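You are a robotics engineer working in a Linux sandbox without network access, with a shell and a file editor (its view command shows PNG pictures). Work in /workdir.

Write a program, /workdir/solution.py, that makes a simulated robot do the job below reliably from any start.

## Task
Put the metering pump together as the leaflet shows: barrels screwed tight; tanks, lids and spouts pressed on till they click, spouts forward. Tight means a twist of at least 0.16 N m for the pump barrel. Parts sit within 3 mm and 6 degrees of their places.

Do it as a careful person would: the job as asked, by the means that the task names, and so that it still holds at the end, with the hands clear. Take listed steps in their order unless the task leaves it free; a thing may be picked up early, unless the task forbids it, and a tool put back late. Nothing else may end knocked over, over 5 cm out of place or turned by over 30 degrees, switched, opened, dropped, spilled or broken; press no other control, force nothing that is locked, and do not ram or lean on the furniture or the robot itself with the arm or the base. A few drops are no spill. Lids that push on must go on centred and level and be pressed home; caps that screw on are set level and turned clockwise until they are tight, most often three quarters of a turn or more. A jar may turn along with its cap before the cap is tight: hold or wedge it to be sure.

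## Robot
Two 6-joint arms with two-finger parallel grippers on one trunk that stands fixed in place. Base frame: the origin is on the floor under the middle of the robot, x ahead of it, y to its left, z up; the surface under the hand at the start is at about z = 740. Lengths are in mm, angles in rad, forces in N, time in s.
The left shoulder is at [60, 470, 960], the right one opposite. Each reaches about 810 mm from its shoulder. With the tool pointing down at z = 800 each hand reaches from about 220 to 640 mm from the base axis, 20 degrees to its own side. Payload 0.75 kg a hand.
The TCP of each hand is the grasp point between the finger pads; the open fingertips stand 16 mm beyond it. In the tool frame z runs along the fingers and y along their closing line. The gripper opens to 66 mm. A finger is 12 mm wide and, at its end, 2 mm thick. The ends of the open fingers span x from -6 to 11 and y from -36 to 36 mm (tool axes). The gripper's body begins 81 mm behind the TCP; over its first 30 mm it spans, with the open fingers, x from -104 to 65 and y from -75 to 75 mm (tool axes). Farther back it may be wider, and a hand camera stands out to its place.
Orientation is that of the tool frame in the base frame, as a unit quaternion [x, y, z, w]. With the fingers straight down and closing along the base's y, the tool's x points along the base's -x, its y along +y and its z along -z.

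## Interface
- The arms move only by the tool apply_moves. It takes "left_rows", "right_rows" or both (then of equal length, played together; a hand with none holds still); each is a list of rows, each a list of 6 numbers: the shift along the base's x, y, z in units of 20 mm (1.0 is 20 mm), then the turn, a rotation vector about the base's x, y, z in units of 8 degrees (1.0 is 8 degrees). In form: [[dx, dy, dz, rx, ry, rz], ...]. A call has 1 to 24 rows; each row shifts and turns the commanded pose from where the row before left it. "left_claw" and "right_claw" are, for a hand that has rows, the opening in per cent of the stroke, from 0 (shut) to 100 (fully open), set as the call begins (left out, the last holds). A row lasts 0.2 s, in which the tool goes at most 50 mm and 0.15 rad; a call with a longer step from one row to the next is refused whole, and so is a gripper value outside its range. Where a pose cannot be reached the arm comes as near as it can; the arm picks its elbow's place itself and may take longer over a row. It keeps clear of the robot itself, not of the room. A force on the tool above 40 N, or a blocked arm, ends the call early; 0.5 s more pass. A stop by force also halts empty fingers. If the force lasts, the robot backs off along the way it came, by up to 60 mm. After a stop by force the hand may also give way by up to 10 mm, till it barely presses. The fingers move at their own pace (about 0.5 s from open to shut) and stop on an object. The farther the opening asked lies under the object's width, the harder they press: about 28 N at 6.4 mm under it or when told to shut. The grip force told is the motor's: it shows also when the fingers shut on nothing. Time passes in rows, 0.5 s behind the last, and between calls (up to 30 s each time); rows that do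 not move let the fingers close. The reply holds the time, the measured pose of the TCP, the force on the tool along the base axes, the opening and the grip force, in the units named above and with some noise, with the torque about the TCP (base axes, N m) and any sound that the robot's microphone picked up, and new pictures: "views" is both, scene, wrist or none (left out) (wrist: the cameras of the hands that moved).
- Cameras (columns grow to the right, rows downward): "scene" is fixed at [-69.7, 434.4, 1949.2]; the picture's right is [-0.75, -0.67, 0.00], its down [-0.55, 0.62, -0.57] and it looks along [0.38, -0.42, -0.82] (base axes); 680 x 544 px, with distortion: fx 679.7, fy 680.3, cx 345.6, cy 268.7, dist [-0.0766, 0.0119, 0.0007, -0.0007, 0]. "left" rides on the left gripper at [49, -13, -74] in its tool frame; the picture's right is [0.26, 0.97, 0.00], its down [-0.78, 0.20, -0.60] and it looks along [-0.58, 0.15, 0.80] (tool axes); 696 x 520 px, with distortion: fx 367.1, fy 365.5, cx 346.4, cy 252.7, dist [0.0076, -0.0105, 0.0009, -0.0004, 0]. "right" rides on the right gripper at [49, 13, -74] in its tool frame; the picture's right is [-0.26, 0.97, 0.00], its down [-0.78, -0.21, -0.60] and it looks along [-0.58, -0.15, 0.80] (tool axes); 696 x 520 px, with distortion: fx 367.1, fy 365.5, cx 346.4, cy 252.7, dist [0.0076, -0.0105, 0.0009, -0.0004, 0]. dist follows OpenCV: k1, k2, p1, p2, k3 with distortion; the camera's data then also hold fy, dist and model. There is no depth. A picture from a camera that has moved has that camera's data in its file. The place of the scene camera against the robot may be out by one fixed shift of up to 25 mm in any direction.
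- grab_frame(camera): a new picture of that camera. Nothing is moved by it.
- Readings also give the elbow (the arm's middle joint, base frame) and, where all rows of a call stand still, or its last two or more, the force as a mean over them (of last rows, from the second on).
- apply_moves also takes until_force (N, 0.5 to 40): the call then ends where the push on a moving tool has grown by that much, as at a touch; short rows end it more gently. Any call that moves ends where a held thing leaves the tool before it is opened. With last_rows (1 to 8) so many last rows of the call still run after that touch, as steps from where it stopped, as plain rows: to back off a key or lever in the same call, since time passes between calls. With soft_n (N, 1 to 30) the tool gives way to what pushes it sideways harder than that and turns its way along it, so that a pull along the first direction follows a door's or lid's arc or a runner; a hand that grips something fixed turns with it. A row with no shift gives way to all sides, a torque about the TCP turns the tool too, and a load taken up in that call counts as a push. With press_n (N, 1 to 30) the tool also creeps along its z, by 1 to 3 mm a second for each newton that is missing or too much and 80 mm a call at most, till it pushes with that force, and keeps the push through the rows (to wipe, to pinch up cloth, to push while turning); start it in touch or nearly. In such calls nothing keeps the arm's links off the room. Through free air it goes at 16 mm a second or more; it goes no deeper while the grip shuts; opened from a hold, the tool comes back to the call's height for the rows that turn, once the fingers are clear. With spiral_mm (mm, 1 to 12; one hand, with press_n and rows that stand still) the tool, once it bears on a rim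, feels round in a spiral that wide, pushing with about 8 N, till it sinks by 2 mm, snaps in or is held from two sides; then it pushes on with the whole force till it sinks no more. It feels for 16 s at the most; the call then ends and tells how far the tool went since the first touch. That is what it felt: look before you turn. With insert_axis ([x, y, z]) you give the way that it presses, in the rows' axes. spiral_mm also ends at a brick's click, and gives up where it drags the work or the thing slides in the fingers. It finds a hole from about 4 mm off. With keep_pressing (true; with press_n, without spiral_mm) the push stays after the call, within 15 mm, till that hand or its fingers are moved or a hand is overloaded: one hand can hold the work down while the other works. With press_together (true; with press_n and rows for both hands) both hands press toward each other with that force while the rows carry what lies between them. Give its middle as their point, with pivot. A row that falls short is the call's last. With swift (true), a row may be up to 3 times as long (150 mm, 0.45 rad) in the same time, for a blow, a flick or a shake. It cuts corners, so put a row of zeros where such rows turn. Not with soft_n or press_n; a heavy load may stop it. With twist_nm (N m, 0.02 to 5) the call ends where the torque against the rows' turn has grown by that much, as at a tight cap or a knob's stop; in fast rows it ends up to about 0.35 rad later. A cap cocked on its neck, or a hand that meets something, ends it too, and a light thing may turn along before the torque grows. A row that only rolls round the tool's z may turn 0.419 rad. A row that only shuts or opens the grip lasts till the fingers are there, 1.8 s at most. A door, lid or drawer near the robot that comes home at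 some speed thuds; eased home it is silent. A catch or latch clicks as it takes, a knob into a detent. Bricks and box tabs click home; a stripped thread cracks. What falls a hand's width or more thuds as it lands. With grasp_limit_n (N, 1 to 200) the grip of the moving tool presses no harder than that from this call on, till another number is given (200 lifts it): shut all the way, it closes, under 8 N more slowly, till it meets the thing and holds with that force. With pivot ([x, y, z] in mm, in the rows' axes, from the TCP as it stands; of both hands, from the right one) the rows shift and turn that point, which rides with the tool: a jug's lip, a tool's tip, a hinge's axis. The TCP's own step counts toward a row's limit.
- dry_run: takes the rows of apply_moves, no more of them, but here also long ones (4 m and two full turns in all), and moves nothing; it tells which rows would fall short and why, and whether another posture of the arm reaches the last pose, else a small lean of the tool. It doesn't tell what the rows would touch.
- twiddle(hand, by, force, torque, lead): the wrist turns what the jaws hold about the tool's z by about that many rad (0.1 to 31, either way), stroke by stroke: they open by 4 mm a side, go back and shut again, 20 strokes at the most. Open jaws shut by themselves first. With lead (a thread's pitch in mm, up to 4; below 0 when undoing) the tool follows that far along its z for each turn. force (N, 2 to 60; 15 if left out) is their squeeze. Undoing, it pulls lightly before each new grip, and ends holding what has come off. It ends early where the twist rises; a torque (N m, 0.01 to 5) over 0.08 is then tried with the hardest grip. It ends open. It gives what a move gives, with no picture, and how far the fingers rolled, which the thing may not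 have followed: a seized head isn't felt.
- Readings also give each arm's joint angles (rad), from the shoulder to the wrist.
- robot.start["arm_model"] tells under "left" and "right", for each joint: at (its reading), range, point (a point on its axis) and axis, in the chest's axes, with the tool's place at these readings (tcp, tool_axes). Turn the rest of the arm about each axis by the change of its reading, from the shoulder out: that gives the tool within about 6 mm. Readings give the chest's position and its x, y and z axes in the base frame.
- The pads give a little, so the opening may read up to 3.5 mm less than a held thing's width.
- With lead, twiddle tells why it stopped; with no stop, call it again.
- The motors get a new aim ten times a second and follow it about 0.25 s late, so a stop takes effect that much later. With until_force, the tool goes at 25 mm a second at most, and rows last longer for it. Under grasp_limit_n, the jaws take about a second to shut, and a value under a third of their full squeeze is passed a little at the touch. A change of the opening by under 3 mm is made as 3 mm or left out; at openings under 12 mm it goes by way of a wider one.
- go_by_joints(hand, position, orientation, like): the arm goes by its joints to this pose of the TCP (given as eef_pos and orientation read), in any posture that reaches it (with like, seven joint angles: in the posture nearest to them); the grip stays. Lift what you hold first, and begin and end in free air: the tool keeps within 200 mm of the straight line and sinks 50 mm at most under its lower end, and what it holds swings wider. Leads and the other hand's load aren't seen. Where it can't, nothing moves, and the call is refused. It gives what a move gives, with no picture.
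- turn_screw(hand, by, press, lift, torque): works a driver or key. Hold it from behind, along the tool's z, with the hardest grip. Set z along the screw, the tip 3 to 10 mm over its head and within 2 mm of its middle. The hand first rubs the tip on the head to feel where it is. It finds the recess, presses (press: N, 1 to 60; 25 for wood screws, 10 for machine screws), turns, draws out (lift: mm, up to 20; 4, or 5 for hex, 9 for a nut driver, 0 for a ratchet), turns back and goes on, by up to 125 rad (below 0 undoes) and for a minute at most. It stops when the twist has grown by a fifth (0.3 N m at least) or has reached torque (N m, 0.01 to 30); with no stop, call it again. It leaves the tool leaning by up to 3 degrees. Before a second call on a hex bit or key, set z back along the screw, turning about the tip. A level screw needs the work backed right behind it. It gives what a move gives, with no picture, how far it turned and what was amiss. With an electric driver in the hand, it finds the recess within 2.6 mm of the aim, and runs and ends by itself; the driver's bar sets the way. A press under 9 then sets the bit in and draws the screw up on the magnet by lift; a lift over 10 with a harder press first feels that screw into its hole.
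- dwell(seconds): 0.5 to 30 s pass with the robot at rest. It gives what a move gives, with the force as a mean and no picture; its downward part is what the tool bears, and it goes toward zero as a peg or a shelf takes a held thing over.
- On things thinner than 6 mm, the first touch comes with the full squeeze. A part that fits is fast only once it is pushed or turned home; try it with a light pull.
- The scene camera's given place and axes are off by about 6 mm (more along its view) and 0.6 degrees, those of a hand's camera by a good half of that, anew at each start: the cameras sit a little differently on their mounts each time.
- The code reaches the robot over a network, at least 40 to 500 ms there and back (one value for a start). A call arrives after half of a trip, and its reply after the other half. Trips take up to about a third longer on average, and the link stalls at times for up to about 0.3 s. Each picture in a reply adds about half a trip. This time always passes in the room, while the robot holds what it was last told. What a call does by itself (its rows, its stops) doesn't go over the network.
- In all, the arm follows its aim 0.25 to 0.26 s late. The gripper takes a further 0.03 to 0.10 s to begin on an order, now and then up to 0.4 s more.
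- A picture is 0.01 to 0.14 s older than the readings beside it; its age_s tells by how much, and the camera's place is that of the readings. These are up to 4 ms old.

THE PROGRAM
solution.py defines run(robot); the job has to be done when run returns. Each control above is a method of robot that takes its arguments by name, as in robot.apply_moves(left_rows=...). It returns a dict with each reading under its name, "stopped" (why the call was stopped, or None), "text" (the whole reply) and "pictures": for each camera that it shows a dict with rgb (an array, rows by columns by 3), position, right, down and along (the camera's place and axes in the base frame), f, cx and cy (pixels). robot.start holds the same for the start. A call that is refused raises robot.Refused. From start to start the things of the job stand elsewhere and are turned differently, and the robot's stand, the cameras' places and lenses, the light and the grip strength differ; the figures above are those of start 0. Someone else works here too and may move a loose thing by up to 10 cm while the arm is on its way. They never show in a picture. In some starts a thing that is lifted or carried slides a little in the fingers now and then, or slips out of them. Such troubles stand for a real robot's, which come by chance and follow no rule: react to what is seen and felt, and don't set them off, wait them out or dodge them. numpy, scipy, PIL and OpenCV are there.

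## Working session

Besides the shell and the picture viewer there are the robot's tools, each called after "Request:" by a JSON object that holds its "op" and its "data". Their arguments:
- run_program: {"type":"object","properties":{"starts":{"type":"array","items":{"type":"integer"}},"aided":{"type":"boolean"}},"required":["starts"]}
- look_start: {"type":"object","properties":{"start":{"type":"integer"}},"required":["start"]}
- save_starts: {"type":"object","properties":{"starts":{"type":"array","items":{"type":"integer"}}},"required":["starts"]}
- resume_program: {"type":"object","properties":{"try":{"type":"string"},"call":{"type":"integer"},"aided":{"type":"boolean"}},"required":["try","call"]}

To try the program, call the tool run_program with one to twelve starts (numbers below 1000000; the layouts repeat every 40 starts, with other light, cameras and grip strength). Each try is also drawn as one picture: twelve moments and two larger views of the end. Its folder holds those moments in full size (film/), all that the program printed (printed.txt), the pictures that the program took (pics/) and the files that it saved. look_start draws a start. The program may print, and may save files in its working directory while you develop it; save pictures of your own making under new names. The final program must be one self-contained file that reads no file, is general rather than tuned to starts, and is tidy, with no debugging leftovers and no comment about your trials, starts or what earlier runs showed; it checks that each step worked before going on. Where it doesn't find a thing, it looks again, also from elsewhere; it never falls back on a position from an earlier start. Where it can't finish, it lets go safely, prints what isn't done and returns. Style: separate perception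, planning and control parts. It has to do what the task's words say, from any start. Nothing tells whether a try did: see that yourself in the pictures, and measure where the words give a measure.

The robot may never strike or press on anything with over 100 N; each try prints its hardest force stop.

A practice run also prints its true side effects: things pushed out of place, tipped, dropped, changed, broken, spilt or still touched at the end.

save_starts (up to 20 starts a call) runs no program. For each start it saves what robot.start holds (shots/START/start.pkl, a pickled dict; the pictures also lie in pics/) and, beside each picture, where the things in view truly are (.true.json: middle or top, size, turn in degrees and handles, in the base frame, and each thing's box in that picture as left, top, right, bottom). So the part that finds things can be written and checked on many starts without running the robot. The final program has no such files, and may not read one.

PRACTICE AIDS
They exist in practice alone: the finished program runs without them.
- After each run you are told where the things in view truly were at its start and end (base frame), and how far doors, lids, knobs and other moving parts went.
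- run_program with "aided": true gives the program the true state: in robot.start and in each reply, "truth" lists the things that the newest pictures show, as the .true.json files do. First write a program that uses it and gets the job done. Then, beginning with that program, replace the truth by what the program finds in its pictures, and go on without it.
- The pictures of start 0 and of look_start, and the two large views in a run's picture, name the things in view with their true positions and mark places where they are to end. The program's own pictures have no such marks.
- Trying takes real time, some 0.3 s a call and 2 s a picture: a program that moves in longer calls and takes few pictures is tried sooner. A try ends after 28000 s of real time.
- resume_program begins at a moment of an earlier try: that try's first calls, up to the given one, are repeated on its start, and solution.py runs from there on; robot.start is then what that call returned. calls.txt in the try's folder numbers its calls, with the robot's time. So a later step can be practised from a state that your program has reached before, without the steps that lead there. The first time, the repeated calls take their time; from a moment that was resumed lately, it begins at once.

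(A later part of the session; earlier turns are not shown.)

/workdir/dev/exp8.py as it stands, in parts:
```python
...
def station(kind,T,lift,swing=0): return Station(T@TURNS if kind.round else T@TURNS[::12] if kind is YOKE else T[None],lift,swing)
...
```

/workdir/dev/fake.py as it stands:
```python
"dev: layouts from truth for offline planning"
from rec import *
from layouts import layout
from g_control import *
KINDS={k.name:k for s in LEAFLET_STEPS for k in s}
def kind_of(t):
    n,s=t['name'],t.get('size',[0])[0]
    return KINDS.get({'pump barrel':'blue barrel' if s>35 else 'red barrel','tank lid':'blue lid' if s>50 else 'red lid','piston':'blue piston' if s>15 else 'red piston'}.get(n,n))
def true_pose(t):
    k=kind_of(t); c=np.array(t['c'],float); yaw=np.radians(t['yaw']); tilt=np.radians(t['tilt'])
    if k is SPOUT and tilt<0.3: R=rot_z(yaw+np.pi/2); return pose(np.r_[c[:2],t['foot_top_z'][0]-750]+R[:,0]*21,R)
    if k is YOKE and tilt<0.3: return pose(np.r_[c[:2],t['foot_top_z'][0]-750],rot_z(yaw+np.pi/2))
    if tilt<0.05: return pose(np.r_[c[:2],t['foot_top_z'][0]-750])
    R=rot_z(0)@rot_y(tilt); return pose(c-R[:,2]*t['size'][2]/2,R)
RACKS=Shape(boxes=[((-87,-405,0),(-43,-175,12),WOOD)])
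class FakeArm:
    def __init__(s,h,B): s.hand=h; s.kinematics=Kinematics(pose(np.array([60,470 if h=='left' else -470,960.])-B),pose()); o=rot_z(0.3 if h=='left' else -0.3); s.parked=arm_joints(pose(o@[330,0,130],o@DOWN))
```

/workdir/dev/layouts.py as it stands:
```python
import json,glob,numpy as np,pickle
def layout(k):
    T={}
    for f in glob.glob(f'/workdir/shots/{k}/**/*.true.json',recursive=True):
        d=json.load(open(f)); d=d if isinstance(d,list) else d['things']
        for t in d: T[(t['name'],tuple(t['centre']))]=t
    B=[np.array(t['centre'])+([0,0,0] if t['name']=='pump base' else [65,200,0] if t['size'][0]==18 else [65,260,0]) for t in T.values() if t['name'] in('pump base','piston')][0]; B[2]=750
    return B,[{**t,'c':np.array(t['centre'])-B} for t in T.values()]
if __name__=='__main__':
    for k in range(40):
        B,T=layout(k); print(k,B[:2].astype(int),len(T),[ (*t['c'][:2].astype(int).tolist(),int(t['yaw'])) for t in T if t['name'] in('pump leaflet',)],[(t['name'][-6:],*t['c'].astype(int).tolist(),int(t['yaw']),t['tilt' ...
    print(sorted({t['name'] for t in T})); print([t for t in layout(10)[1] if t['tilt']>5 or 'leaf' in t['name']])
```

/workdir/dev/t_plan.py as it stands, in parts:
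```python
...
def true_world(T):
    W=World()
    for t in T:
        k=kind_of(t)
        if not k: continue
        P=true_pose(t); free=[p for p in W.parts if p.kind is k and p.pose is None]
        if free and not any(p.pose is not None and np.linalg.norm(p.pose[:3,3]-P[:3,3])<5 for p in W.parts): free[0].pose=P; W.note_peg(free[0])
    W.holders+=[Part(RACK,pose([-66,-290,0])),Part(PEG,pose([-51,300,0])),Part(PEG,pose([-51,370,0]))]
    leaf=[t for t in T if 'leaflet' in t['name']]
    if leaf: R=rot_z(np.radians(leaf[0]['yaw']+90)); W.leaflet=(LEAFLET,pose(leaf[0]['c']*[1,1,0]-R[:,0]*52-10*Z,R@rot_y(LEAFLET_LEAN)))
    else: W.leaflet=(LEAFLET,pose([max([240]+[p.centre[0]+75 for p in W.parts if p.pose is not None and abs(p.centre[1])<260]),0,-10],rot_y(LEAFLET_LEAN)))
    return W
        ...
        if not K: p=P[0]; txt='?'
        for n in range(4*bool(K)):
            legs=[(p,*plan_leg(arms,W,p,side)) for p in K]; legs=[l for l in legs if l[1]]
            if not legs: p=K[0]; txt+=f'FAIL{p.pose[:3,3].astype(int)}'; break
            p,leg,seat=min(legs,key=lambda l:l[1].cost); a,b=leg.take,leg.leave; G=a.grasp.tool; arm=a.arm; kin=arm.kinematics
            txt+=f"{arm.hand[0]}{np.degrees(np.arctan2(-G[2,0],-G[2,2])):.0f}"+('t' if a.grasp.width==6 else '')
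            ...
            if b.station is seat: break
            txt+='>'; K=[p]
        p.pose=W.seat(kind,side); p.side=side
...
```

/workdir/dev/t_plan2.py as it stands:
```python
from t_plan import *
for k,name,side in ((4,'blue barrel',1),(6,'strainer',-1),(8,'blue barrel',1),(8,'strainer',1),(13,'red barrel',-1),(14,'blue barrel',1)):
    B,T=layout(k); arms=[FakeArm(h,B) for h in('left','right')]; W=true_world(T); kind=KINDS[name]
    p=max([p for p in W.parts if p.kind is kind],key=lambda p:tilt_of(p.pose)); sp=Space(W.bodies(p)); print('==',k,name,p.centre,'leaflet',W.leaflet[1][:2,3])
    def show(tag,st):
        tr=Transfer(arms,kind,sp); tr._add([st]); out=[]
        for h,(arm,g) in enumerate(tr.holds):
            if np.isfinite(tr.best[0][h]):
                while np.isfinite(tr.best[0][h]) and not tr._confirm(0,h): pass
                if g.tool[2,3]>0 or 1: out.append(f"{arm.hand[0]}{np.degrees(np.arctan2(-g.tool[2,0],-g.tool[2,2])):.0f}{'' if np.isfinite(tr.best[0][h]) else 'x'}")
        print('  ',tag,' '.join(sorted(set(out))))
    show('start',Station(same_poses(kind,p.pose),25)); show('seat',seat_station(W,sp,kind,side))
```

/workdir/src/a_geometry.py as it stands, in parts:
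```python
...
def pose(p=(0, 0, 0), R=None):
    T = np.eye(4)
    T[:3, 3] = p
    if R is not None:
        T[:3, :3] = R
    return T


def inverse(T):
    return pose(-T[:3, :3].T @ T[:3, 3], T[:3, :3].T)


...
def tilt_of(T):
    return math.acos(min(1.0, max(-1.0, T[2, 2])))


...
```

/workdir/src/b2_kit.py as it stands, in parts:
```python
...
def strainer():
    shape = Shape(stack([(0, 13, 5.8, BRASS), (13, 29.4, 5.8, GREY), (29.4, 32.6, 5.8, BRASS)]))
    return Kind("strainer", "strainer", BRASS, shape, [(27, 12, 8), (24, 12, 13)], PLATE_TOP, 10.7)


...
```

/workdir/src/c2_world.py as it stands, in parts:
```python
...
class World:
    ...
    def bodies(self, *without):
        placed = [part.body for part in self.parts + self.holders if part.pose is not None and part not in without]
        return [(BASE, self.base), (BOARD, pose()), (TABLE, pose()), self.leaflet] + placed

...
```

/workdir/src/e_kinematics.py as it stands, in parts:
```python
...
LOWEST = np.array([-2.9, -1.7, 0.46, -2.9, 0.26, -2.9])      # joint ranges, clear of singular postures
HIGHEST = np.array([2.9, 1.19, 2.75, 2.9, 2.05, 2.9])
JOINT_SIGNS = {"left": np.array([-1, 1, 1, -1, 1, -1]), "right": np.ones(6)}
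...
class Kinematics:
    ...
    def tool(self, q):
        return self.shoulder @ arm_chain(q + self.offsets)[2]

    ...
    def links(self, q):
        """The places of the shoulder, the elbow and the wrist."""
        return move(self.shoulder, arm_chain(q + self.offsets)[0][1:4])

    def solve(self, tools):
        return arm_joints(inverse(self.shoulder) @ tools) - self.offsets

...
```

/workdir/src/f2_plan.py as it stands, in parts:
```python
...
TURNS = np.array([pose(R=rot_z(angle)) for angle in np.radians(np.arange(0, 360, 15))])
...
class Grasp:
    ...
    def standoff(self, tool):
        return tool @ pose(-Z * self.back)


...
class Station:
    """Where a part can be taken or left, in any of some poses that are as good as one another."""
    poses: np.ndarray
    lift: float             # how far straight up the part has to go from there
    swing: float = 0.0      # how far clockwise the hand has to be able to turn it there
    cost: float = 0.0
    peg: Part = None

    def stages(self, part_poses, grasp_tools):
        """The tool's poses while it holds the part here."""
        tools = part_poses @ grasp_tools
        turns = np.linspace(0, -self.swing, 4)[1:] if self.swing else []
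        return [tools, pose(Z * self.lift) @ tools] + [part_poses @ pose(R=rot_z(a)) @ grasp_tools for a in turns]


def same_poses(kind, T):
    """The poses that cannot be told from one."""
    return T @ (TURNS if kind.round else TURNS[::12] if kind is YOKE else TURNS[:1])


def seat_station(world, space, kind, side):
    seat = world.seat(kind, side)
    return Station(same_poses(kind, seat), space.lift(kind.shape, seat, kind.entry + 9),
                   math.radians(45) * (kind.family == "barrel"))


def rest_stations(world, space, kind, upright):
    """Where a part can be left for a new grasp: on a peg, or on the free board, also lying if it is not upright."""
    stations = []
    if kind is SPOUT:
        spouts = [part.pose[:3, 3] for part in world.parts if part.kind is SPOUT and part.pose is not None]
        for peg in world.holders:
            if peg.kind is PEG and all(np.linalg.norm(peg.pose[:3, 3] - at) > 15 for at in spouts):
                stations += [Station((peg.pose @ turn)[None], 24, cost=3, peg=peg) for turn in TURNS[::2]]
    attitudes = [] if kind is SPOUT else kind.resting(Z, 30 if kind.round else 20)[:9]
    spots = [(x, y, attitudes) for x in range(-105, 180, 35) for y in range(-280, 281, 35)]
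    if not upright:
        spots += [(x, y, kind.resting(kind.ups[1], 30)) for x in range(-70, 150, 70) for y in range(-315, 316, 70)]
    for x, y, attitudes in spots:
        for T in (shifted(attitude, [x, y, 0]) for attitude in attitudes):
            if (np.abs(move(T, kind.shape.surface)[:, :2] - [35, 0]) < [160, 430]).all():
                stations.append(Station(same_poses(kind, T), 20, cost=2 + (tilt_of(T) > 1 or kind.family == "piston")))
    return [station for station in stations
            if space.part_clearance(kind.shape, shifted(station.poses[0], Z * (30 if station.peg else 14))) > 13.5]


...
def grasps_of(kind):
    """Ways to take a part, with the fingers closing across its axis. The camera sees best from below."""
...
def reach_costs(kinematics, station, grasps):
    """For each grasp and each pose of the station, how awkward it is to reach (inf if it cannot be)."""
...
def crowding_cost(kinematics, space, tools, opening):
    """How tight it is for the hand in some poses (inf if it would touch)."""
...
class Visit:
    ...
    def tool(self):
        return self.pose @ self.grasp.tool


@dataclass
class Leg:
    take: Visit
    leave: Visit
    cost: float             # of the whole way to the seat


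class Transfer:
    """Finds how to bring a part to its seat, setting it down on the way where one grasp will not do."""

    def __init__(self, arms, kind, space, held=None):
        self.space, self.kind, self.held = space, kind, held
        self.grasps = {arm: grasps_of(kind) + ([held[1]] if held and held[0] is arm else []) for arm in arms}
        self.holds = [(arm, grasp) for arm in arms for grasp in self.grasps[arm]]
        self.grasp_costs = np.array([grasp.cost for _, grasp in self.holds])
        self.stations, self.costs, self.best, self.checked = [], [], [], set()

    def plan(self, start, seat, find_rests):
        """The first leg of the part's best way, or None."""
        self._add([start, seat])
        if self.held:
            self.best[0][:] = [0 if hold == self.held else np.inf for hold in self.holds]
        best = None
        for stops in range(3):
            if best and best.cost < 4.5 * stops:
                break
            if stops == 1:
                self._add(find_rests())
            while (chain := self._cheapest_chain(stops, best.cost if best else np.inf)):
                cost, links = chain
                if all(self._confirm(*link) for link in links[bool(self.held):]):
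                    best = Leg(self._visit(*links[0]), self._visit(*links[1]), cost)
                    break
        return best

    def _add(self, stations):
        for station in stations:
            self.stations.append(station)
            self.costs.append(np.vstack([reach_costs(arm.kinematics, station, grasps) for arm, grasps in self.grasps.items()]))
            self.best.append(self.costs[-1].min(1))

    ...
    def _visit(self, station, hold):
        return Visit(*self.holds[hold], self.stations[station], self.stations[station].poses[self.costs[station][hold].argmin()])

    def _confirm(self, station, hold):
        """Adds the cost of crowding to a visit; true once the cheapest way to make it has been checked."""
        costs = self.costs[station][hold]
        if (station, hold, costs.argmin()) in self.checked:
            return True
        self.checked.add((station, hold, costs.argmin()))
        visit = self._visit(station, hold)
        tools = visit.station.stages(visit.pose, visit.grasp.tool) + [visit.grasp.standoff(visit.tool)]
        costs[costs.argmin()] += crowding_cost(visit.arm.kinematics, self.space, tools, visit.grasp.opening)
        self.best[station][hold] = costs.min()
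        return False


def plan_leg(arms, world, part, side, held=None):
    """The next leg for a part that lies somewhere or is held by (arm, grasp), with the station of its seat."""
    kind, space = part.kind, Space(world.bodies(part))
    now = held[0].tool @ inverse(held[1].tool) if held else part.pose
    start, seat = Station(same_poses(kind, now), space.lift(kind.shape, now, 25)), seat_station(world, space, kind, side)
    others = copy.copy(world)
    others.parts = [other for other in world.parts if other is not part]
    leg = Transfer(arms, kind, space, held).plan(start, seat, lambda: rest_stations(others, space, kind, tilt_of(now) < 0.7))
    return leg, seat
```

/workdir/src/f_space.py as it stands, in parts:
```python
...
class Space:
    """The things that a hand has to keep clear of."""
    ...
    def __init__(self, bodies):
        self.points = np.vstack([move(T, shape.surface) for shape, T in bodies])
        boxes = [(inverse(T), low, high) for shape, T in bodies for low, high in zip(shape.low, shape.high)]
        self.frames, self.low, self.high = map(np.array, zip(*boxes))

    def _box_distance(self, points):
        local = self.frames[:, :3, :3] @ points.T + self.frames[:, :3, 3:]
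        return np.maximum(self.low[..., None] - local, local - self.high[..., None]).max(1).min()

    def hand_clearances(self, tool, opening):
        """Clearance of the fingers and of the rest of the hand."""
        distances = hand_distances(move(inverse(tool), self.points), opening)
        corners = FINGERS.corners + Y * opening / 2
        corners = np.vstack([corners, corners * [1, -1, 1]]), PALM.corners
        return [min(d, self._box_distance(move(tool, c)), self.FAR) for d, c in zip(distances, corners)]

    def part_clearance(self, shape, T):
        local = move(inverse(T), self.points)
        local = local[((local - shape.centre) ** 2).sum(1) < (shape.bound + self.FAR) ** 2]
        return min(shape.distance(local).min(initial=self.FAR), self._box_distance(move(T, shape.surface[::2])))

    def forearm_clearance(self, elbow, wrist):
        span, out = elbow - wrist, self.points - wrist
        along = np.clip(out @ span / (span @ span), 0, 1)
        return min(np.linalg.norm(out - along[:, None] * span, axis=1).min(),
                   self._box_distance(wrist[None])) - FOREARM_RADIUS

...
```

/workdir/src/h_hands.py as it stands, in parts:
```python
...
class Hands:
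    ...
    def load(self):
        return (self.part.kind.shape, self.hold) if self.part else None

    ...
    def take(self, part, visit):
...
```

View /tmp/m.png

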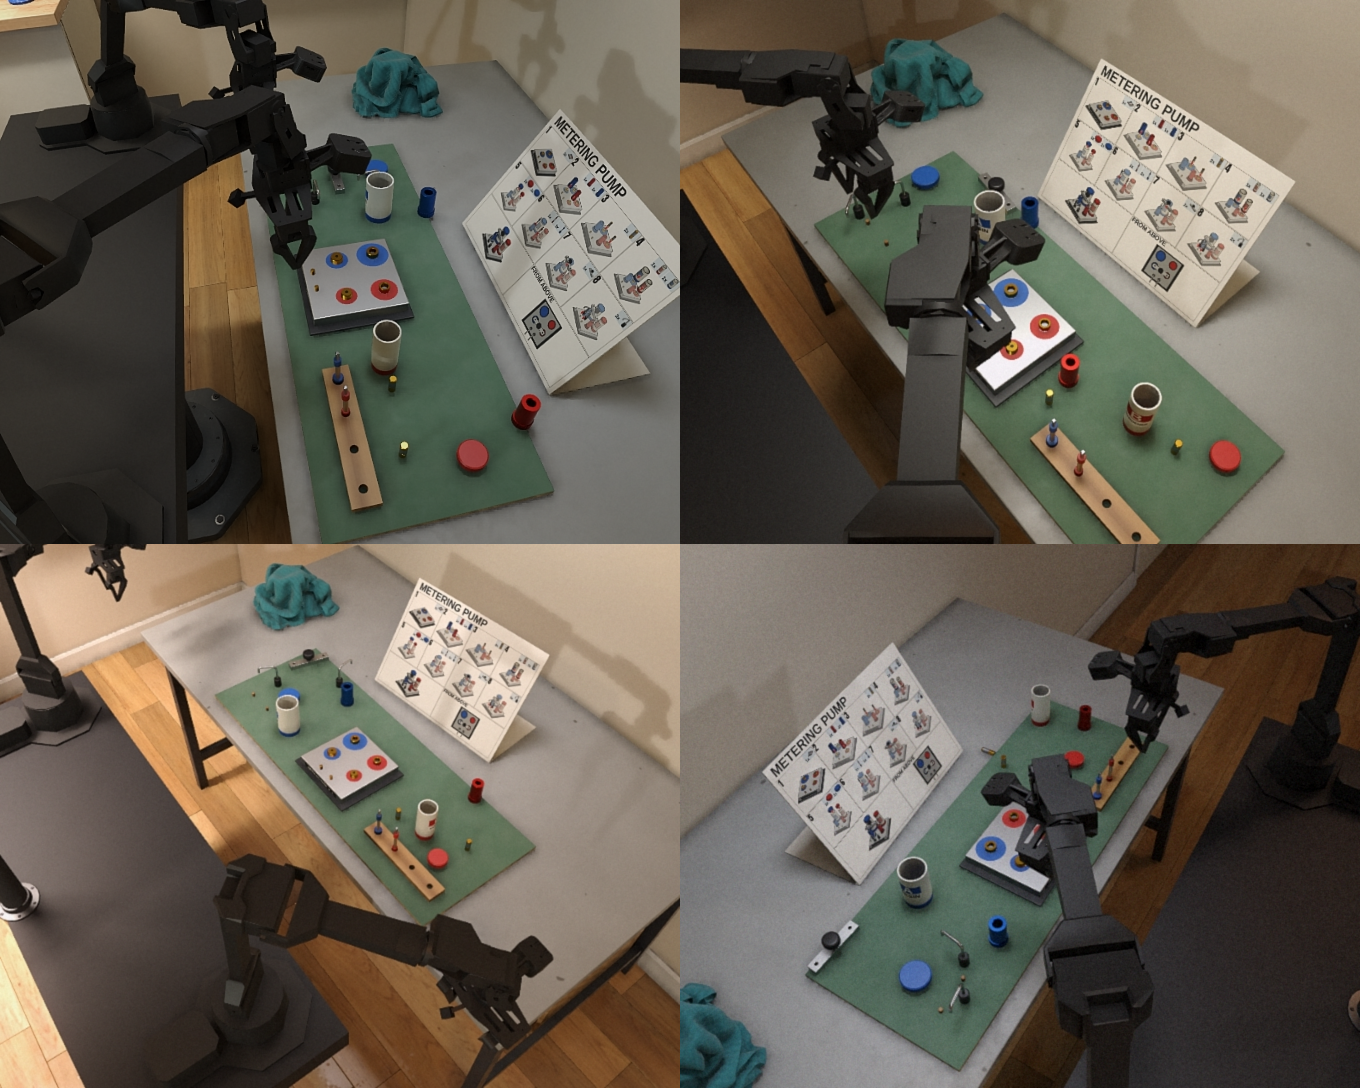

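```bash
cd /workdir && python - <<'E'
def sub(f,a,b):
    s=open(f).read(); assert a in s,(f,a); open(f,'w').write(s.replace(a,b))
sub('src/b2_kit.py','[(27, 12, 8), (24, 12, 13)]','[(27, 12, 8), (24, 12, 12), (22, 12, 15.5)]')
sub('src/f2_plan.py','for x in range(-105, 180, 35) for y in range(-280, 281, 35)]','for x in range(-117, 180, 32) for y in range(-288, 289, 32)]')
sub('src/f2_plan.py','(30 if station.peg else 14)','(30 if station.peg else 19)')
sub('dev/t_plan.py','max([240]+','max([262]+')
E
cd dev; export OMP_NUM_THREADS=1; timeout 200 python -u t_plan2.py; python - <<'E'
from layouts import *
for k in (8,14,33):
    B,T=layout(k); print(k,[(t['name'][:9],*t['c'][:2].astype(int).tolist()) for t in T if t['c'][1]>100])
E
timeout 280 python -u t_plan.py 6 8
```

```text
== 4 blue barrel [250.8  192.     7.01] leaflet [325.8   0. ]
   start l-110 l-120 l-130x l110x l120 l130 l140 l140x l150x
   seat l-0 l-10 l-20 l-30 l-40 l-50 l-60 l-70x l10 l20 l30 l35 l40 l45 l50 l55 l60 l70 l70x l80x l90x r45 r50
== 6 strainer [ 223.3  -211.     -4.03] leaflet [298.3   0. ]
   start r-120 r-120x r-130x r120 r120x r130x r140x
   seat l-50x l-60x l45 l50 l55 l60 l60x l70x l80x r-10 r-20 r-30 r-40 r-50 r-60 r10 r20 r30 r35 r40 r45 r50 r55 r60 r70 r80 r80x r90x
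== 8 blue barrel [140.  197.   28.8] leaflet [262.01   0.  ]
   start l70x
   seat l35 l40 l45 r35 r40 r45
== 8 strainer [   1.03 -191.     16.3 ] leaflet [262.01   0.  ]
   start r-0 r-10 r-20 r-30 r-40x r-50x r10 r20 r30 r35 r40 r45 r50 r55x r60x r70x
   seat l-50 l-60x l50 l55x l60x l70x l80x r-50x r-60x r45 r50 r55 r60 r60x r70x r80x
== 13 red barrel [ 252.8  -195.      4.99] leaflet [327.8   0. ]
   start r-120x r-130x r120x r130 r130x r140 r140x r150x
   seat l-20 l-30 l-40 l-50 l-50x l-60x l-70x l20 l30 l35 l40 l45 l50 l55 l60 l70x r-0 r-10 r-20 r-30 r-40 r-50 r-60 r-70x r10 r20 r30 r35 r40 r45 r50 r55 r60 r70 r80x r90x
== 14 blue barrel [204.  172.   28.8] leaflet [279.   0.]
   start l-40x l-50x l-60x l40x l45x l50x l55x l60x l70x l80x
   seat l-20 l-30 l-40 l-50 l-60 l-70x l10 l20 l30 l35 l40 l45 l50 l55 l60 l70 r-20 r-30 r-40 r-50 r-60 r-70x r10 r20 r30 r35 r40 r45 r50 r55 r60 r70 r70x
8 [('yoke', 149, 394), ('resin tan', -42, 203), ('tank lid', 19, 297), ('pump barr', 140, 197), ('spout', 183, 267), ('spout', 9, 378)]
14 [('yoke', 35, 330), ('resin tan', 101, 186), ('tank lid', 131, 330), ('pump barr', 204, 172), ('spout', 98, 254), ('spout', -24, 235)]
33 [('yoke', 194, 270), ('resin tan', 120, 192), ('tank lid', 105, 397), ('pump barr', 198, 170), ('spout', -67, 384), ('spout', 17, 370)]
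== 6 [485 -50] ba+l20 ba-r-0 st+r30(9s) st-r120>r70(13s) ta+l30 ta-r20 li+l30 li-r20 pi+r20 pi-r-0 yo-l35 sp-l35 sp+l25t 
== 8 [585 -50] ba+FAIL[140 197   0] ba-r50 st+FAIL[   1 -191    0](16s) st-r35 ta+l50 ta-r35 li+l50 li-r35 pi+r35 pi-r20 yo-l50 sp-l50 sp+l50t>l-45t 
```

```bash
cd /workdir && python - <<'E'
import pickle,glob
for k in (0,8):
    s=pickle.load(open(f'shots/{k}/start.pkl','rb')); m=s['arm_model']['left']; print(m['range'],m['at'],s['chest position'],m['point'][1],s['left_eef_pos'],s['right_eef_pos'])
E
cat > dev/t_p3.py <<'E'
from t_plan import *
import f2_plan
B,T=layout(8); arms=[FakeArm(h,B) for h in('left','right')]; W=true_world(T)
for p in W.parts[:2]: p.side=1 if p is W.parts[0] else -1; p.pose=W.seat(p.kind,p.side)
for p in W.parts[2:4]:
    leg,seat=plan_leg(arms,W,p,1); print(p.pose[:3,3],leg and (leg.take.arm.hand,leg.cost,leg.leave.pose[:3,3],np.degrees(np.arccos(-leg.take.grasp.tool[2,2]))))
E
sed -i 's/HIGHEST = np.array(\[2.9, 1.19,/HIGHEST = np.array([2.9, 1.228,/' src/e_kinematics.py; cd dev; export OMP_NUM_THREADS=1; timeout 280 python -u t_plan.py 8; python t_p3.py
```

```text
[[-3.05433, 3.05433], [-1.81514, 1.22173], [0.0, 0.0], [0.03491, 3.10669], [-3.05433, 3.05433], [-1.8326, 2.19911], [-3.05433, 3.05433]] [0.92258, 0.37839, 0.0, 1.26379, 0.00017, 1.51146, 0.92136] [-0.0, 0.0, 960.2] [60.0, 470.0, 0.0] [339.4, 100.9, 995.8] [356.4, -218.9, 1070.2]
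[[-3.05433, 3.05433], [-1.81514, 1.22173], [0.0, 0.0], [0.03491, 3.10669], [-3.05433, 3.05433], [-1.8326, 2.19911], [-3.05433, 3.05433]] [-0.65048, 0.07645, 0.00017, 1.79856, -0.0007, 1.30359, -0.65083] [-0.0, 0.1, 960.0] [60.0, 470.0, 0.0] [347.4, 688.7, 965.3] [300.6, -741.3, 998.7]
== 8 [585 -50] ba+l55>l40 ba-r50 st+FAIL[   1 -191    0](18s) st-r35 ta+l50 ta-r35 li+l50 li-r35 pi+r35 pi-r20 yo-l50 sp-l50 sp+l50t>l-45t 
[   1. -191.    0.] None
[  72. -352.    0.] None
```

```bash
cd /workdir && sed -i 's/HIGHEST = np.array(\[2.9, 1.228,/HIGHEST = np.array([2.9, 1.22,/' src/e_kinematics.py; cat > dev/t_p3.py <<'E'
from t_plan import *
B,T=layout(8); arms=[FakeArm(h,B) for h in('left','right')]; W=true_world(T)
for p in W.parts[:2]: p.side=1 if p is W.parts[0] else -1; p.pose=W.seat(p.kind,p.side)
sp=Space(W.bodies()); st=seat_station(W,sp,STRAINER,1); G=grasps_of(STRAINER)
for arm in arms:
    C=reach_costs(arm.kinematics,st,G)
    for i,j in np.argwhere(np.isfinite(C)):
        g=G[i]; tool=st.poses[j]@g.tool; q=arm.kinematics.solve(tool); c=sp.hand_clearances(tool,g.opening)
        if min(c)>-12: print(arm.hand,round(np.degrees(np.arctan2(-g.tool[2,0],-g.tool[2,2]))),g.pads[2],j*15,np.array(c),q,round(C[i,j],1))
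E
cd dev; python t_p3.py
```

```text
left -50 8.0 135 [ 1.86 -4.46] [-0.66  1.17  0.68 -0.23  0.43 -2.85] 2.7
left -50 8.0 150 [-5.72  7.54] [-0.73  1.18  0.66  0.36  0.47  2.68] 2.3
left 50 8.0 315 [-6.41 16.04] [-0.66  1.19  0.64 -0.21  0.46  0.27] 1.6
left 50 8.0 330 [-8.39  7.54] [-0.73  1.2   0.61  0.34  0.49 -0.44] 1.4
left 60 8.0 300 [ 5.34 20.26] [-0.58  1.2   0.72 -1.08  0.46  1.27] 2.0
left 70 8.0 300 [ 5.57 -7.12] [-0.57  1.2   0.84 -1.72  0.45  1.91] 2.9
left 80 8.0 330 [ -9.79 -10.94] [-0.75  1.19  0.99  2.64  0.48 -2.73] 5.0
left -60 12.0 165 [ -9.39 -11.66] [-0.82  1.21  0.7   1.12  0.54  1.78] 1.7
left -50 12.0 135 [-0.53 -5.79] [-0.66  1.15  0.72 -0.24  0.41 -2.84] 2.8
left -50 12.0 150 [-7.24  9.61] [-0.73  1.16  0.7   0.38  0.45  2.66] 2.4
left 50 12.0 315 [-5.85 18.11] [-0.66  1.16  0.68 -0.22  0.44  0.28] 1.8
left 50 12.0 330 [-8.95  9.61] [-0.73  1.18  0.66  0.36  0.47 -0.46] 1.5
left 60 12.0 300 [ 5.24 17.67] [-0.58  1.18  0.75 -1.11  0.45  1.32] 2.1
left 60 12.0 345 [-9.53  0.71] [-0.82  1.22  0.68  1.09  0.54 -1.32] 1.5
left 70 12.0 300 [ 5.98 -9.93] [-0.57  1.18  0.87 -1.76  0.46  1.96] 2.9
left 70 12.0 330 [-9.69 -6.94] [-0.75  1.13  0.99  2.29  0.28 -2.39] 5.4
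left 70 12.0 345 [-9.56 -6.94] [-0.83  1.22  0.8   1.63  0.53 -1.86] 2.3
left 80 12.0 330 [-8.72 -8.15] [-0.75  1.18  1.02  2.66  0.5  -2.75] 5.0
left 55 12.0 300 [ 5.15 28.8 ] [-0.59  1.21  0.65 -0.81  0.53  1.02] 1.4
left -60 15.5 165 [-8.91 -9.16] [-0.82  1.2   0.73  1.14  0.53  1.75] 1.6
left -50 15.5 135 [ 0.17 -5.79] [-0.66  1.14  0.75 -0.25  0.39 -2.83] 2.7
left -50 15.5 150 [-5.24 11.81] [-0.74  1.15  0.73  0.4   0.43  2.64] 2.3
left 50 15.5 315 [-5.13 20.32] [-0.66  1.15  0.72 -0.23  0.42  0.29] 1.7
left 50 15.5 330 [-8.94 11.83] [-0.73  1.16  0.69  0.37  0.46 -0.47] 1.4
left 60 15.5 300 [ 5.42 15.93] [-0.58  1.17  0.79 -1.15  0.45  1.36] 2.0
left 60 15.5 345 [-9.14  3.21] [-0.82  1.2   0.71  1.12  0.54 -1.36] 1.5
left 70 15.5 300 [  5.2  -11.81] [-0.56  1.17  0.89 -1.79  0.46  1.99] 2.9
left 70 15.5 330 [-9.44 -7.74] [-0.75  1.12  1.01  2.33  0.29 -2.43] 5.4
left 70 15.5 345 [-8.92 -7.74] [-0.84  1.21  0.83  1.66  0.54 -1.89] 2.3
left 80 15.5 330 [-7.23 -6.34] [-0.75  1.17  1.04  2.67  0.51 -2.76] 4.9
left 55 15.5 300 [ 5.21 26.07] [-0.58  1.19  0.69 -0.84  0.51  1.05] 1.3
right -50 8.0 210 [-5.72 -2.66] [ 0.72  1.14  0.74 -0.38  0.42 -2.67] 2.5
right 50 8.0 30 [-8.39  3.78] [ 0.72  1.15  0.71 -0.35  0.44  0.45] 1.6
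right 60 8.0 15 [-8.55 -3.47] [ 0.8   1.19  0.73 -1.12  0.52  1.36] 1.7
right 60 8.0 60 [  5.34 -11.84] [ 0.57  1.17  0.78  1.14  0.46 -1.36] 2.0
right 70 8.0 15 [ -9.42 -11.88] [ 0.82  1.19  0.84 -1.68  0.52  1.9 ] 2.4
right 55 8.0 15 [-8.67  1.54] [ 0.79  1.21  0.63 -0.85  0.58  1.09] 1.4
right -50 12.0 210 [-7.24 -0.58] [ 0.72  1.12  0.78 -0.39  0.4  -2.65] 2.6
right -50 12.0 225 [ -0.53 -11.12] [0.65 1.12 0.79 0.29 0.38 2.78] 3.0
right -50 12.0 240 [  5.36 -10.16] [0.58 1.2  0.63 0.66 0.6  2.26] 1.7
right 50 12.0 30 [-8.95  3.78] [ 0.72  1.13  0.74 -0.37  0.43  0.47] 1.8
right 60 12.0 15 [-9.53 -4.64] [ 0.81  1.17  0.77 -1.16  0.51  1.4 ] 1.7
right 60 12.0 60 [  5.24 -11.78] [ 0.56  1.15  0.82  1.18  0.45 -1.4 ] 2.1
right 45 12.0 30 [-9.08  3.78] [ 0.72  1.2   0.57 -0.24  0.61  0.33] 1.3
right 55 12.0 15 [-8.57  1.1 ] [ 0.8   1.19  0.67 -0.88  0.57  1.12] 1.2
right -60 15.5 195 [ -8.91 -11.39] [ 0.81  1.16  0.82 -1.21  0.5  -1.68] 1.7
right -50 15.5 195 [-7.59  3.76] [ 0.79  1.21  0.61 -0.7   0.65 -2.19] 1.7
right -50 15.5 210 [-5.24  1.63] [ 0.72  1.11  0.81 -0.41  0.39 -2.63] 2.6
right -50 15.5 225 [ 0.17 -9.04] [0.65 1.1  0.82 0.3  0.36 2.77] 2.9
right -50 15.5 240 [ 5.54 -8.77] [0.58 1.18 0.66 0.67 0.59 2.24] 1.5
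right 50 15.5 30 [-8.94  3.78] [ 0.72  1.12  0.78 -0.39  0.41  0.48] 1.7
right 60 15.5 15 [-9.14 -4.71] [ 0.81  1.16  0.8  -1.18  0.51  1.43] 1.7
right 45 15.5 30 [-8.6   3.78] [ 0.72  1.18  0.61 -0.25  0.59  0.34] 1.0
right 55 15.5 15 [-7.44  1.11] [ 0.8   1.18  0.7  -0.9   0.56  1.15] 1.1
```

```bash
cd /workdir && cat > dev/t_p3.py <<'E'
from t_plan import *
B,T=layout(8); arms=[FakeArm(h,B) for h in('left','right')]; W=true_world(T)
for p in W.parts[:2]: p.side=1 if p is W.parts[0] else -1; p.pose=W.seat(p.kind,p.side)
sp=Space(W.bodies()); G=grasps_of(STRAINER); R=rest_stations(W,sp,STRAINER,True); print(len(R),[tuple(r.poses[0][:2,3]) for r in R if r.poses[0][0,3]<-100])
for st in R:
  if st.poses[0][0,3]<-100 and abs(st.poses[0][1,3]-64)<5:
    arm=arms[0]; C=reach_costs(arm.kinematics,st,G)
    for i,j in np.argwhere(np.isfinite(C)):
        g=G[i]; tool=st.poses[j]@g.tool; q=arm.kinematics.solve(tool); c=sp.hand_clearances(tool,g.opening); p=round(np.degrees(np.arctan2(-g.tool[2,0],-g.tool[2,2])))
        if p in(55,60) and g.pads[2]<13: print(arm.hand,p,g.pads[2],j*15,np.array(c),q,round(C[i,j],1),sp.forearm_clearance(*arm.kinematics.links(q)[1:]))
E
cd dev; python t_p3.py | head -30
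```

```text
108 [(np.float64(-117.0), np.float64(-288.0)), (np.float64(-117.0), np.float64(-256.0)), (np.float64(-117.0), np.float64(-224.0)), (np.float64(-117.0), np.float64(-192.0)), (np.float64(-117.0), np.float64(-160.0)), (np.float64(-117.0), np.float64(-128.0)), (np.float64(-117.0), np.float64(-96.0)), (np.float64(-117.0), np.float64(-64.0)), (np.float64(-117.0), np.float64(-32.0)), (np.float64(-117.0), np.float64(0.0)), (np.float64(-117.0), np.float64(32.0)), (np.float64(-117.0), np.float64(64.0)), (np.float64(-117.0), np.float64(96.0)), (np.float64(-117.0), np.float64(128.0)), (np.float64(-117.0), np.float64(160.0)), (np.float64(-117.0), np.float64(192.0)), (np.float64(-117.0), np.float64(224.0)), (np.float64(-117.0), np.float64(256.0)), (np.float64(-117.0), np.float64(288.0))]
left 60 8.0 0 [17.82 22.01] [-1.1   0.98  1.3   1.41  0.9  -2.09] 1.5 105.01506350946107
left 60 8.0 15 [14.34 22.01] [-1.13  1.13  0.98  1.18  1.18 -1.98] 1.2 105.01506350946102
left 60 8.0 255 [ -0.48 -14.15] [-0.56  1.06  1.13 -1.26  1.05  2.02] 1.3 4.054936059016114
left 60 8.0 270 [7.41 3.36] [-0.6   0.93  1.4  -1.54  0.8   2.16] 1.7 30.816819136027277
left 60 8.0 285 [11.38  6.06] [-0.66  0.86  1.58 -1.95  0.59  2.37] 2.7 67.21062540212996
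left 60 8.0 300 [11.38 11.01] [-0.76  0.81  1.69 -2.54  0.46  2.74] 4.9 88.4150635094611
left 60 8.0 330 [11.64 22.01] [-0.97  0.83  1.65  2.26  0.5  -2.56] 3.8 98.69246824526937
left 60 8.0 345 [14.34 22.01] [-1.05  0.88  1.51  1.75  0.67 -2.27] 2.2 105.01506350946119
left 55 8.0 0 [17.64 30.87] [-1.09  0.96  1.28  1.28  0.86 -1.98] 1.3 112.70393850794596
left 55 8.0 15 [15.09 30.87] [-1.11  1.1   0.98  1.08  1.14 -1.91] 1.0 110.17970594083476
left 55 8.0 255 [ 0.24 -5.26] [-0.58  1.03  1.12 -1.16  1.02  1.93] 1.1 17.18133302841545
left 55 8.0 270 [7.79 7.  ] [-0.61  0.91  1.38 -1.39  0.75  2.02] 1.5 37.54218954129017
left 55 8.0 285 [11.06  6.06] [-0.68  0.84  1.55 -1.75  0.51  2.18] 2.5 69.69785175778564
left 55 8.0 300 [11.06 15.04] [-0.76  0.79  1.65 -2.37  0.33  2.56] 5.2 88.70189646636899
left 55 8.0 330 [12.06 30.87] [-0.96  0.81  1.62  2.06  0.4  -2.36] 3.9 110.17970594083471
left 55 8.0 345 [15.09 30.87] [-1.03  0.86  1.49  1.58  0.61 -2.09] 1.9 110.17970594083465
left 60 12.0 0 [16.98 21.01] [-1.11  0.98  1.31  1.41  0.9  -2.1 ] 1.5 104.01506350946119
left 60 12.0 15 [16.98 21.01] [-1.14  1.13  0.98  1.18  1.18 -1.98] 1.2 104.0150635094613
left 60 12.0 255 [  0.05 -15.44] [-0.55  1.05  1.14 -1.26  1.06  2.03] 1.3 4.0488063925387365
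left 60 12.0 270 [8.31 1.08] [-0.59  0.93  1.41 -1.54  0.8   2.17] 1.7 31.690406404545982
left 60 12.0 285 [10.38  5.43] [-0.66  0.85  1.6  -1.95  0.6   2.39] 2.7 68.51525767965173
left 60 12.0 300 [10.46 11.01] [-0.76  0.81  1.7  -2.55  0.47  2.75] 4.9 87.41506350946108
left 60 12.0 330 [14.38 21.01] [-0.97  0.82  1.67  2.27  0.51 -2.58] 3.8 101.69246824526942
left 60 12.0 345 [16.98 21.01] [-1.05  0.88  1.53  1.76  0.68 -2.28] 2.2 104.01506350946113
left 55 12.0 0 [16.95 30.16] [-1.09  0.95  1.29  1.29  0.86 -1.99] 1.3 115.98054668510196
left 55 12.0 15 [16.95 30.16] [-1.12  1.1   0.98  1.08  1.14 -1.91] 1.0 110.12045166245275
left 55 12.0 255 [ 0.52 -7.72] [-0.57  1.03  1.13 -1.16  1.02  1.94] 1.1 16.82958647556464
left 55 12.0 270 [8.61 4.54] [-0.61  0.91  1.39 -1.4   0.75  2.03] 1.5 37.86451390262053
left 55 12.0 285 [10.35  6.06] [-0.67  0.83  1.57 -1.77  0.52  2.2 ] 2.5 70.58764259576998
```

```bash
cd /workdir && cat > dev/t_p3.py <<'E'
from t_plan import *
B,T=layout(8); arms=[FakeArm(h,B) for h in('left','right')]; W=true_world(T)
for p in W.parts[:2]: p.side=1 if p is W.parts[0] else -1; p.pose=W.seat(p.kind,p.side)
sp=Space(W.bodies()); st=seat_station(W,sp,STRAINER,1); G=grasps_of(STRAINER); arm=arms[0]; C=reach_costs(arm.kinematics,st,G); print(st.lift)
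for i,j in np.argwhere(np.isfinite(C)):
    g=G[i]; tool=st.poses[j]@g.tool; p=round(np.degrees(np.arctan2(-g.tool[2,0],-g.tool[2,2])))
    if j==20 and p in (55,60): print(p,g.back,g.opening,[(np.round(sp.hand_clearances(t,g.opening),1).tolist(),round(sp.forearm_clearance(*arm.kinematics.links(arm.kinematics.solve(t))[1:]),1)) for t in st.stages(st.poses[j],g.tool)+[g.standoff(tool)]])
E
cd dev; python t_p3.py | head -30
```

```text
19.7
60 40 26.0 [([5.3, 20.3], np.float64(30.7)), ([7.0, 32.5], np.float64(50.4)), ([20.7, 2.0], np.float64(50.9))]
60 40 26.0 [([5.2, 17.7], np.float64(29.7)), ([8.6, 29.3], np.float64(49.4)), ([21.8, -1.2], np.float64(50.0))]
55 40 26.0 [([5.1, 28.8], np.float64(45.2)), ([9.4, 28.1], np.float64(64.9)), ([21.6, 0.7], np.float64(68.1))]
60 30 26.0 [([5.4, 15.9], np.float64(29.5)), ([9.4, 26.4], np.float64(49.2)), ([18.6, 3.1], np.float64(44.5))]
55 30 26.0 [([5.2, 26.1], np.float64(45.2)), ([10.1, 26.4], np.float64(64.9)), ([18.4, 5.5], np.float64(62.4))]
```

```bash
cd /workdir && python - <<'E'
def sub(f,a,b):
    s=open(f).read(); assert a in s,(f,a); open(f,'w').write(s.replace(a,b))
f='src/f_space.py'
sub(f,'''        self.frames, self.low, self.high = map(np.array, zip(*boxes))
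''','''        self.frames, self.low, self.high = (np.reshape([box[k] for box in boxes], size)
                                            for k, size in enumerate(((-1, 4, 4), (-1, 3), (-1, 3))))
''')
sub(f,'local - self.high[..., None]).max(1).min()','local - self.high[..., None]).max(1).min(initial=np.inf)')
f='src/f2_plan.py'
sub(f,'''def seat_station(world, space, kind, side):
    seat = world.seat(kind, side)
    return Station(same_poses(kind, seat), space.lift(kind.shape, seat, kind.entry + 9),
                   math.radians(45) * (kind.family == "barrel"))


def rest_stations(world, space, kind, upright):
    """Where a part can be left for a new grasp: on a peg, or on the free board, also lying if it is not upright."""
    stations = []
    if kind is SPOUT:
        spouts = [part.pose[:3, 3] for part in world.parts if part.kind is SPOUT and part.pose is not None]
        for peg in world.holders:
            if peg.kind is PEG and all(np.linalg.norm(peg.pose[:3, 3] - at) > 15 for at in spouts):
                stations += [Station((peg.pose @ turn)[None], 24, cost=3, peg=peg) for turn in TURNS[::2]]
''','''def seat_station(world, part, side):
    kind, seat = part.kind, world.seat(part.kind, side)
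    lift = Space(world.bodies(part)).lift(kind.shape, seat, kind.entry + 9)
    return Station(same_poses(kind, seat), lift, math.radians(45) * (kind.family == "barrel"), side=side)


def rest_stations(world, part, upright):
    """Where a part can be left for a while: on a peg, or on the free board, also lying if it is not upright."""
    kind, space = part.kind, Space(world.bodies(part))
    stations = [Station((peg.pose @ turn)[None], 24, cost=3, peg=peg) for peg in world.holders for turn in TURNS[::2]
                if kind is SPOUT and peg.kind is PEG]
''')
sub(f,'''    peg: Part = None
''','''    side: int = None        # of the pump, if this is a seat
    peg: Part = None
''')
sub(f,'''        return self.pose @ self.grasp.tool


@dataclass
class Leg:
    take: Visit
    leave: Visit
    cost: float             # of the whole way to the seat
''','''        return self.pose @ self.grasp.tool

    @property
    def tools(self):
        """The poses that the hand goes through here."""
        return self.station.stages(self.pose, self.grasp.tool) + [self.grasp.standoff(self.tool)]

    def clearance(self, space):
        kinematics = self.arm.kinematics
        return min(space.clearance(kinematics, kinematics.solve(tool), self.grasp.opening) for tool in self.tools)


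@dataclass
class Way:
    visits: list            # taking and leaving, in turn
    cost: float
''')
sub(f,'''        """The first leg of the part's best way, or None."""''','''        """The part's best way, or None."""''')
sub(f,'best = Leg(self._visit(*links[0]), self._visit(*links[1]), cost)','best = Way([self._visit(*link) for link in links], cost)')
sub(f,'''        tools = visit.station.stages(visit.pose, visit.grasp.tool) + [visit.grasp.standoff(visit.tool)]
        costs[costs.argmin()] += crowding_cost(visit.arm.kinematics, self.space, tools, visit.grasp.opening)
''','''        costs[costs.argmin()] += crowding_cost(visit.arm.kinematics, self.space, visit.tools, visit.grasp.opening)
''')
sub(f,'bring a part to its seat, setting','bring a part to a goal, setting')
sub(f,'def plan(self, start, seat, find_rests)','def plan(self, start, goal, find_rests)')
sub(f,'self._add([start, seat])','self._add([start, goal])')
s=open(f).read(); s=s[:s.index('def plan_leg')]+'''def plan_way(arms, world, part, goal, held=None, ignoring=(), direct=False):
    """The best way to a goal for a part that stands somewhere or is held by (arm, grasp); or None."""
    kind, space = part.kind, Space(world.bodies(part, *ignoring))
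    now = held[0].tool @ inverse(held[1].tool) if held else part.pose
    start = Station(same_poses(kind, now), space.lift(kind.shape, now, 25))
    return Transfer(arms, kind, space, held).plan(
        start, goal, lambda: [] if direct else rest_stations(world, part, tilt_of(now) < 0.7))


def plan_rest(arms, world, part, near, held=None, suits=lambda station: True):
    """The best way to one of the suitable rests that are nearest to a point; or None."""
    now = held[0].tool @ inverse(held[1].tool) if held else part.pose
    stations = sorted(rest_stations(world, part, tilt_of(now) < 0.7), key=lambda s: np.linalg.norm(s.poses[0, :3, 3] - near))
    ways = (plan_way(arms, world, part, station, held, direct=True) for station in stations if suits(station))
    return min(itertools.islice(filter(None, ways), 20), key=lambda way: way.cost, default=None)


def plan_room(arms, world, part, goal):
    """The loose part that is most in another's way, and a way for it to a rest where it is not; or None."""
    loose = [other for other in world.parts if other is not part and other.pose is not None and not other.mounted
             and other.kind.family != "piston"]
    wanted = plan_way(arms, world, part, goal, ignoring=loose)
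    if not wanted or not loose:
        return None

    def room(shape, T):
        space = Space([(shape, T)])
        return min(min(visit.clearance(space), space.part_clearance(part.kind.shape, visit.pose)) for visit in wanted.visits)

    blocker = min(loose, key=lambda other: room(*other.body))
    way = plan_rest(arms, world, blocker, blocker.centre, suits=lambda s: room(blocker.kind.shape, s.poses[0]) > 30)
    return way and (blocker, way)
'''
open(f,'w').write(s)
f='dev/t_plan.py'
sub(f,'''legs=[(p,*plan_leg(arms,W,p,side)) for p in K]; legs=[l for l in legs if l[1]]
            if not legs: p=K[0]; txt+=f'FAIL{p.pose[:3,3].astype(int)}'; break
            p,leg,seat=min(legs,key=lambda l:l[1].cost); a,b=leg.take,leg.leave;''','''seat=seat_station(W,K[0],side); legs=[(p,plan_way(arms,W,p,seat)) for p in K]; legs=[l for l in legs if l[1]]
            if not legs and (r:=plan_room(arms,W,K[0],seat)): legs=[r]; txt+=f'[{r[0].kind.name}->{r[1].visits[1].pose[:2,3].astype(int)}]'
            if not legs: p=K[0]; txt+=f'FAIL{p.pose[:3,3].astype(int)}'; break
            p,leg=min(legs,key=lambda l:l[1].cost); a,b=leg.visits[:2];''')
sub(f,"txt+='>'; K=[p]","txt+='>'")
sub(f,'range(4*bool(K))','range(6*bool(K))')
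E
cd dev; export OMP_NUM_THREADS=1; (timeout 400 python -u t_plan.py 8 18 > /tmp/p0.txt 2>&1 & timeout 400 python -u t_plan.py 14 33 1 > /tmp/p1.txt 2>&1; wait); cat /tmp/p0.txt /tmp/p1.txt | cut -c1-300
```

```text
== 8 [585 -50] ba+l55>l40 ba-r50 st+[resin tank->[-53 256]]l10>r10>l55(30s) st-r35 ta+l50 ta-r35 li+l50 li-r35 pi+r35 pi-r20 yo-l50 sp-l50 sp+l50t>l-45t 
== 18 [ 435 -100] ba+l20 ba-r-0 st+r10 st-r-0 ta+l35 ta-r-0 li+l35 li-r-0 pi+r-0 pi-r-0 yo-l35 sp-l-0>l42 sp+l25t 
== 14 [485 -50] ba+[resin tank->[-85 192]]l20>l40 ba-r20 st+r-30 st-r10 ta+r35 ta-r20 li+l30 li-r20 pi+r20 pi-r-0 yo-l35 sp-l35 sp+l15t 
== 33 [485   0] ba-r10 ba+[resin tank->[ 43 288]]l20>l35 st-r20 st+r-0>l20 ta-r20 ta+l20 li-r20 li+l20 pi-r10 pi+r30 yo-l25 sp-l15t sp+l15t 
== 1 [ 435 -100] ba+l20 ba-r10 st+r10 st-r-0 ta+l35 ta-r-0 li+l35 li-r-0 pi+r-0 pi-r-0 yo-l35 sp-l42 sp+l-0>l-30t 
```

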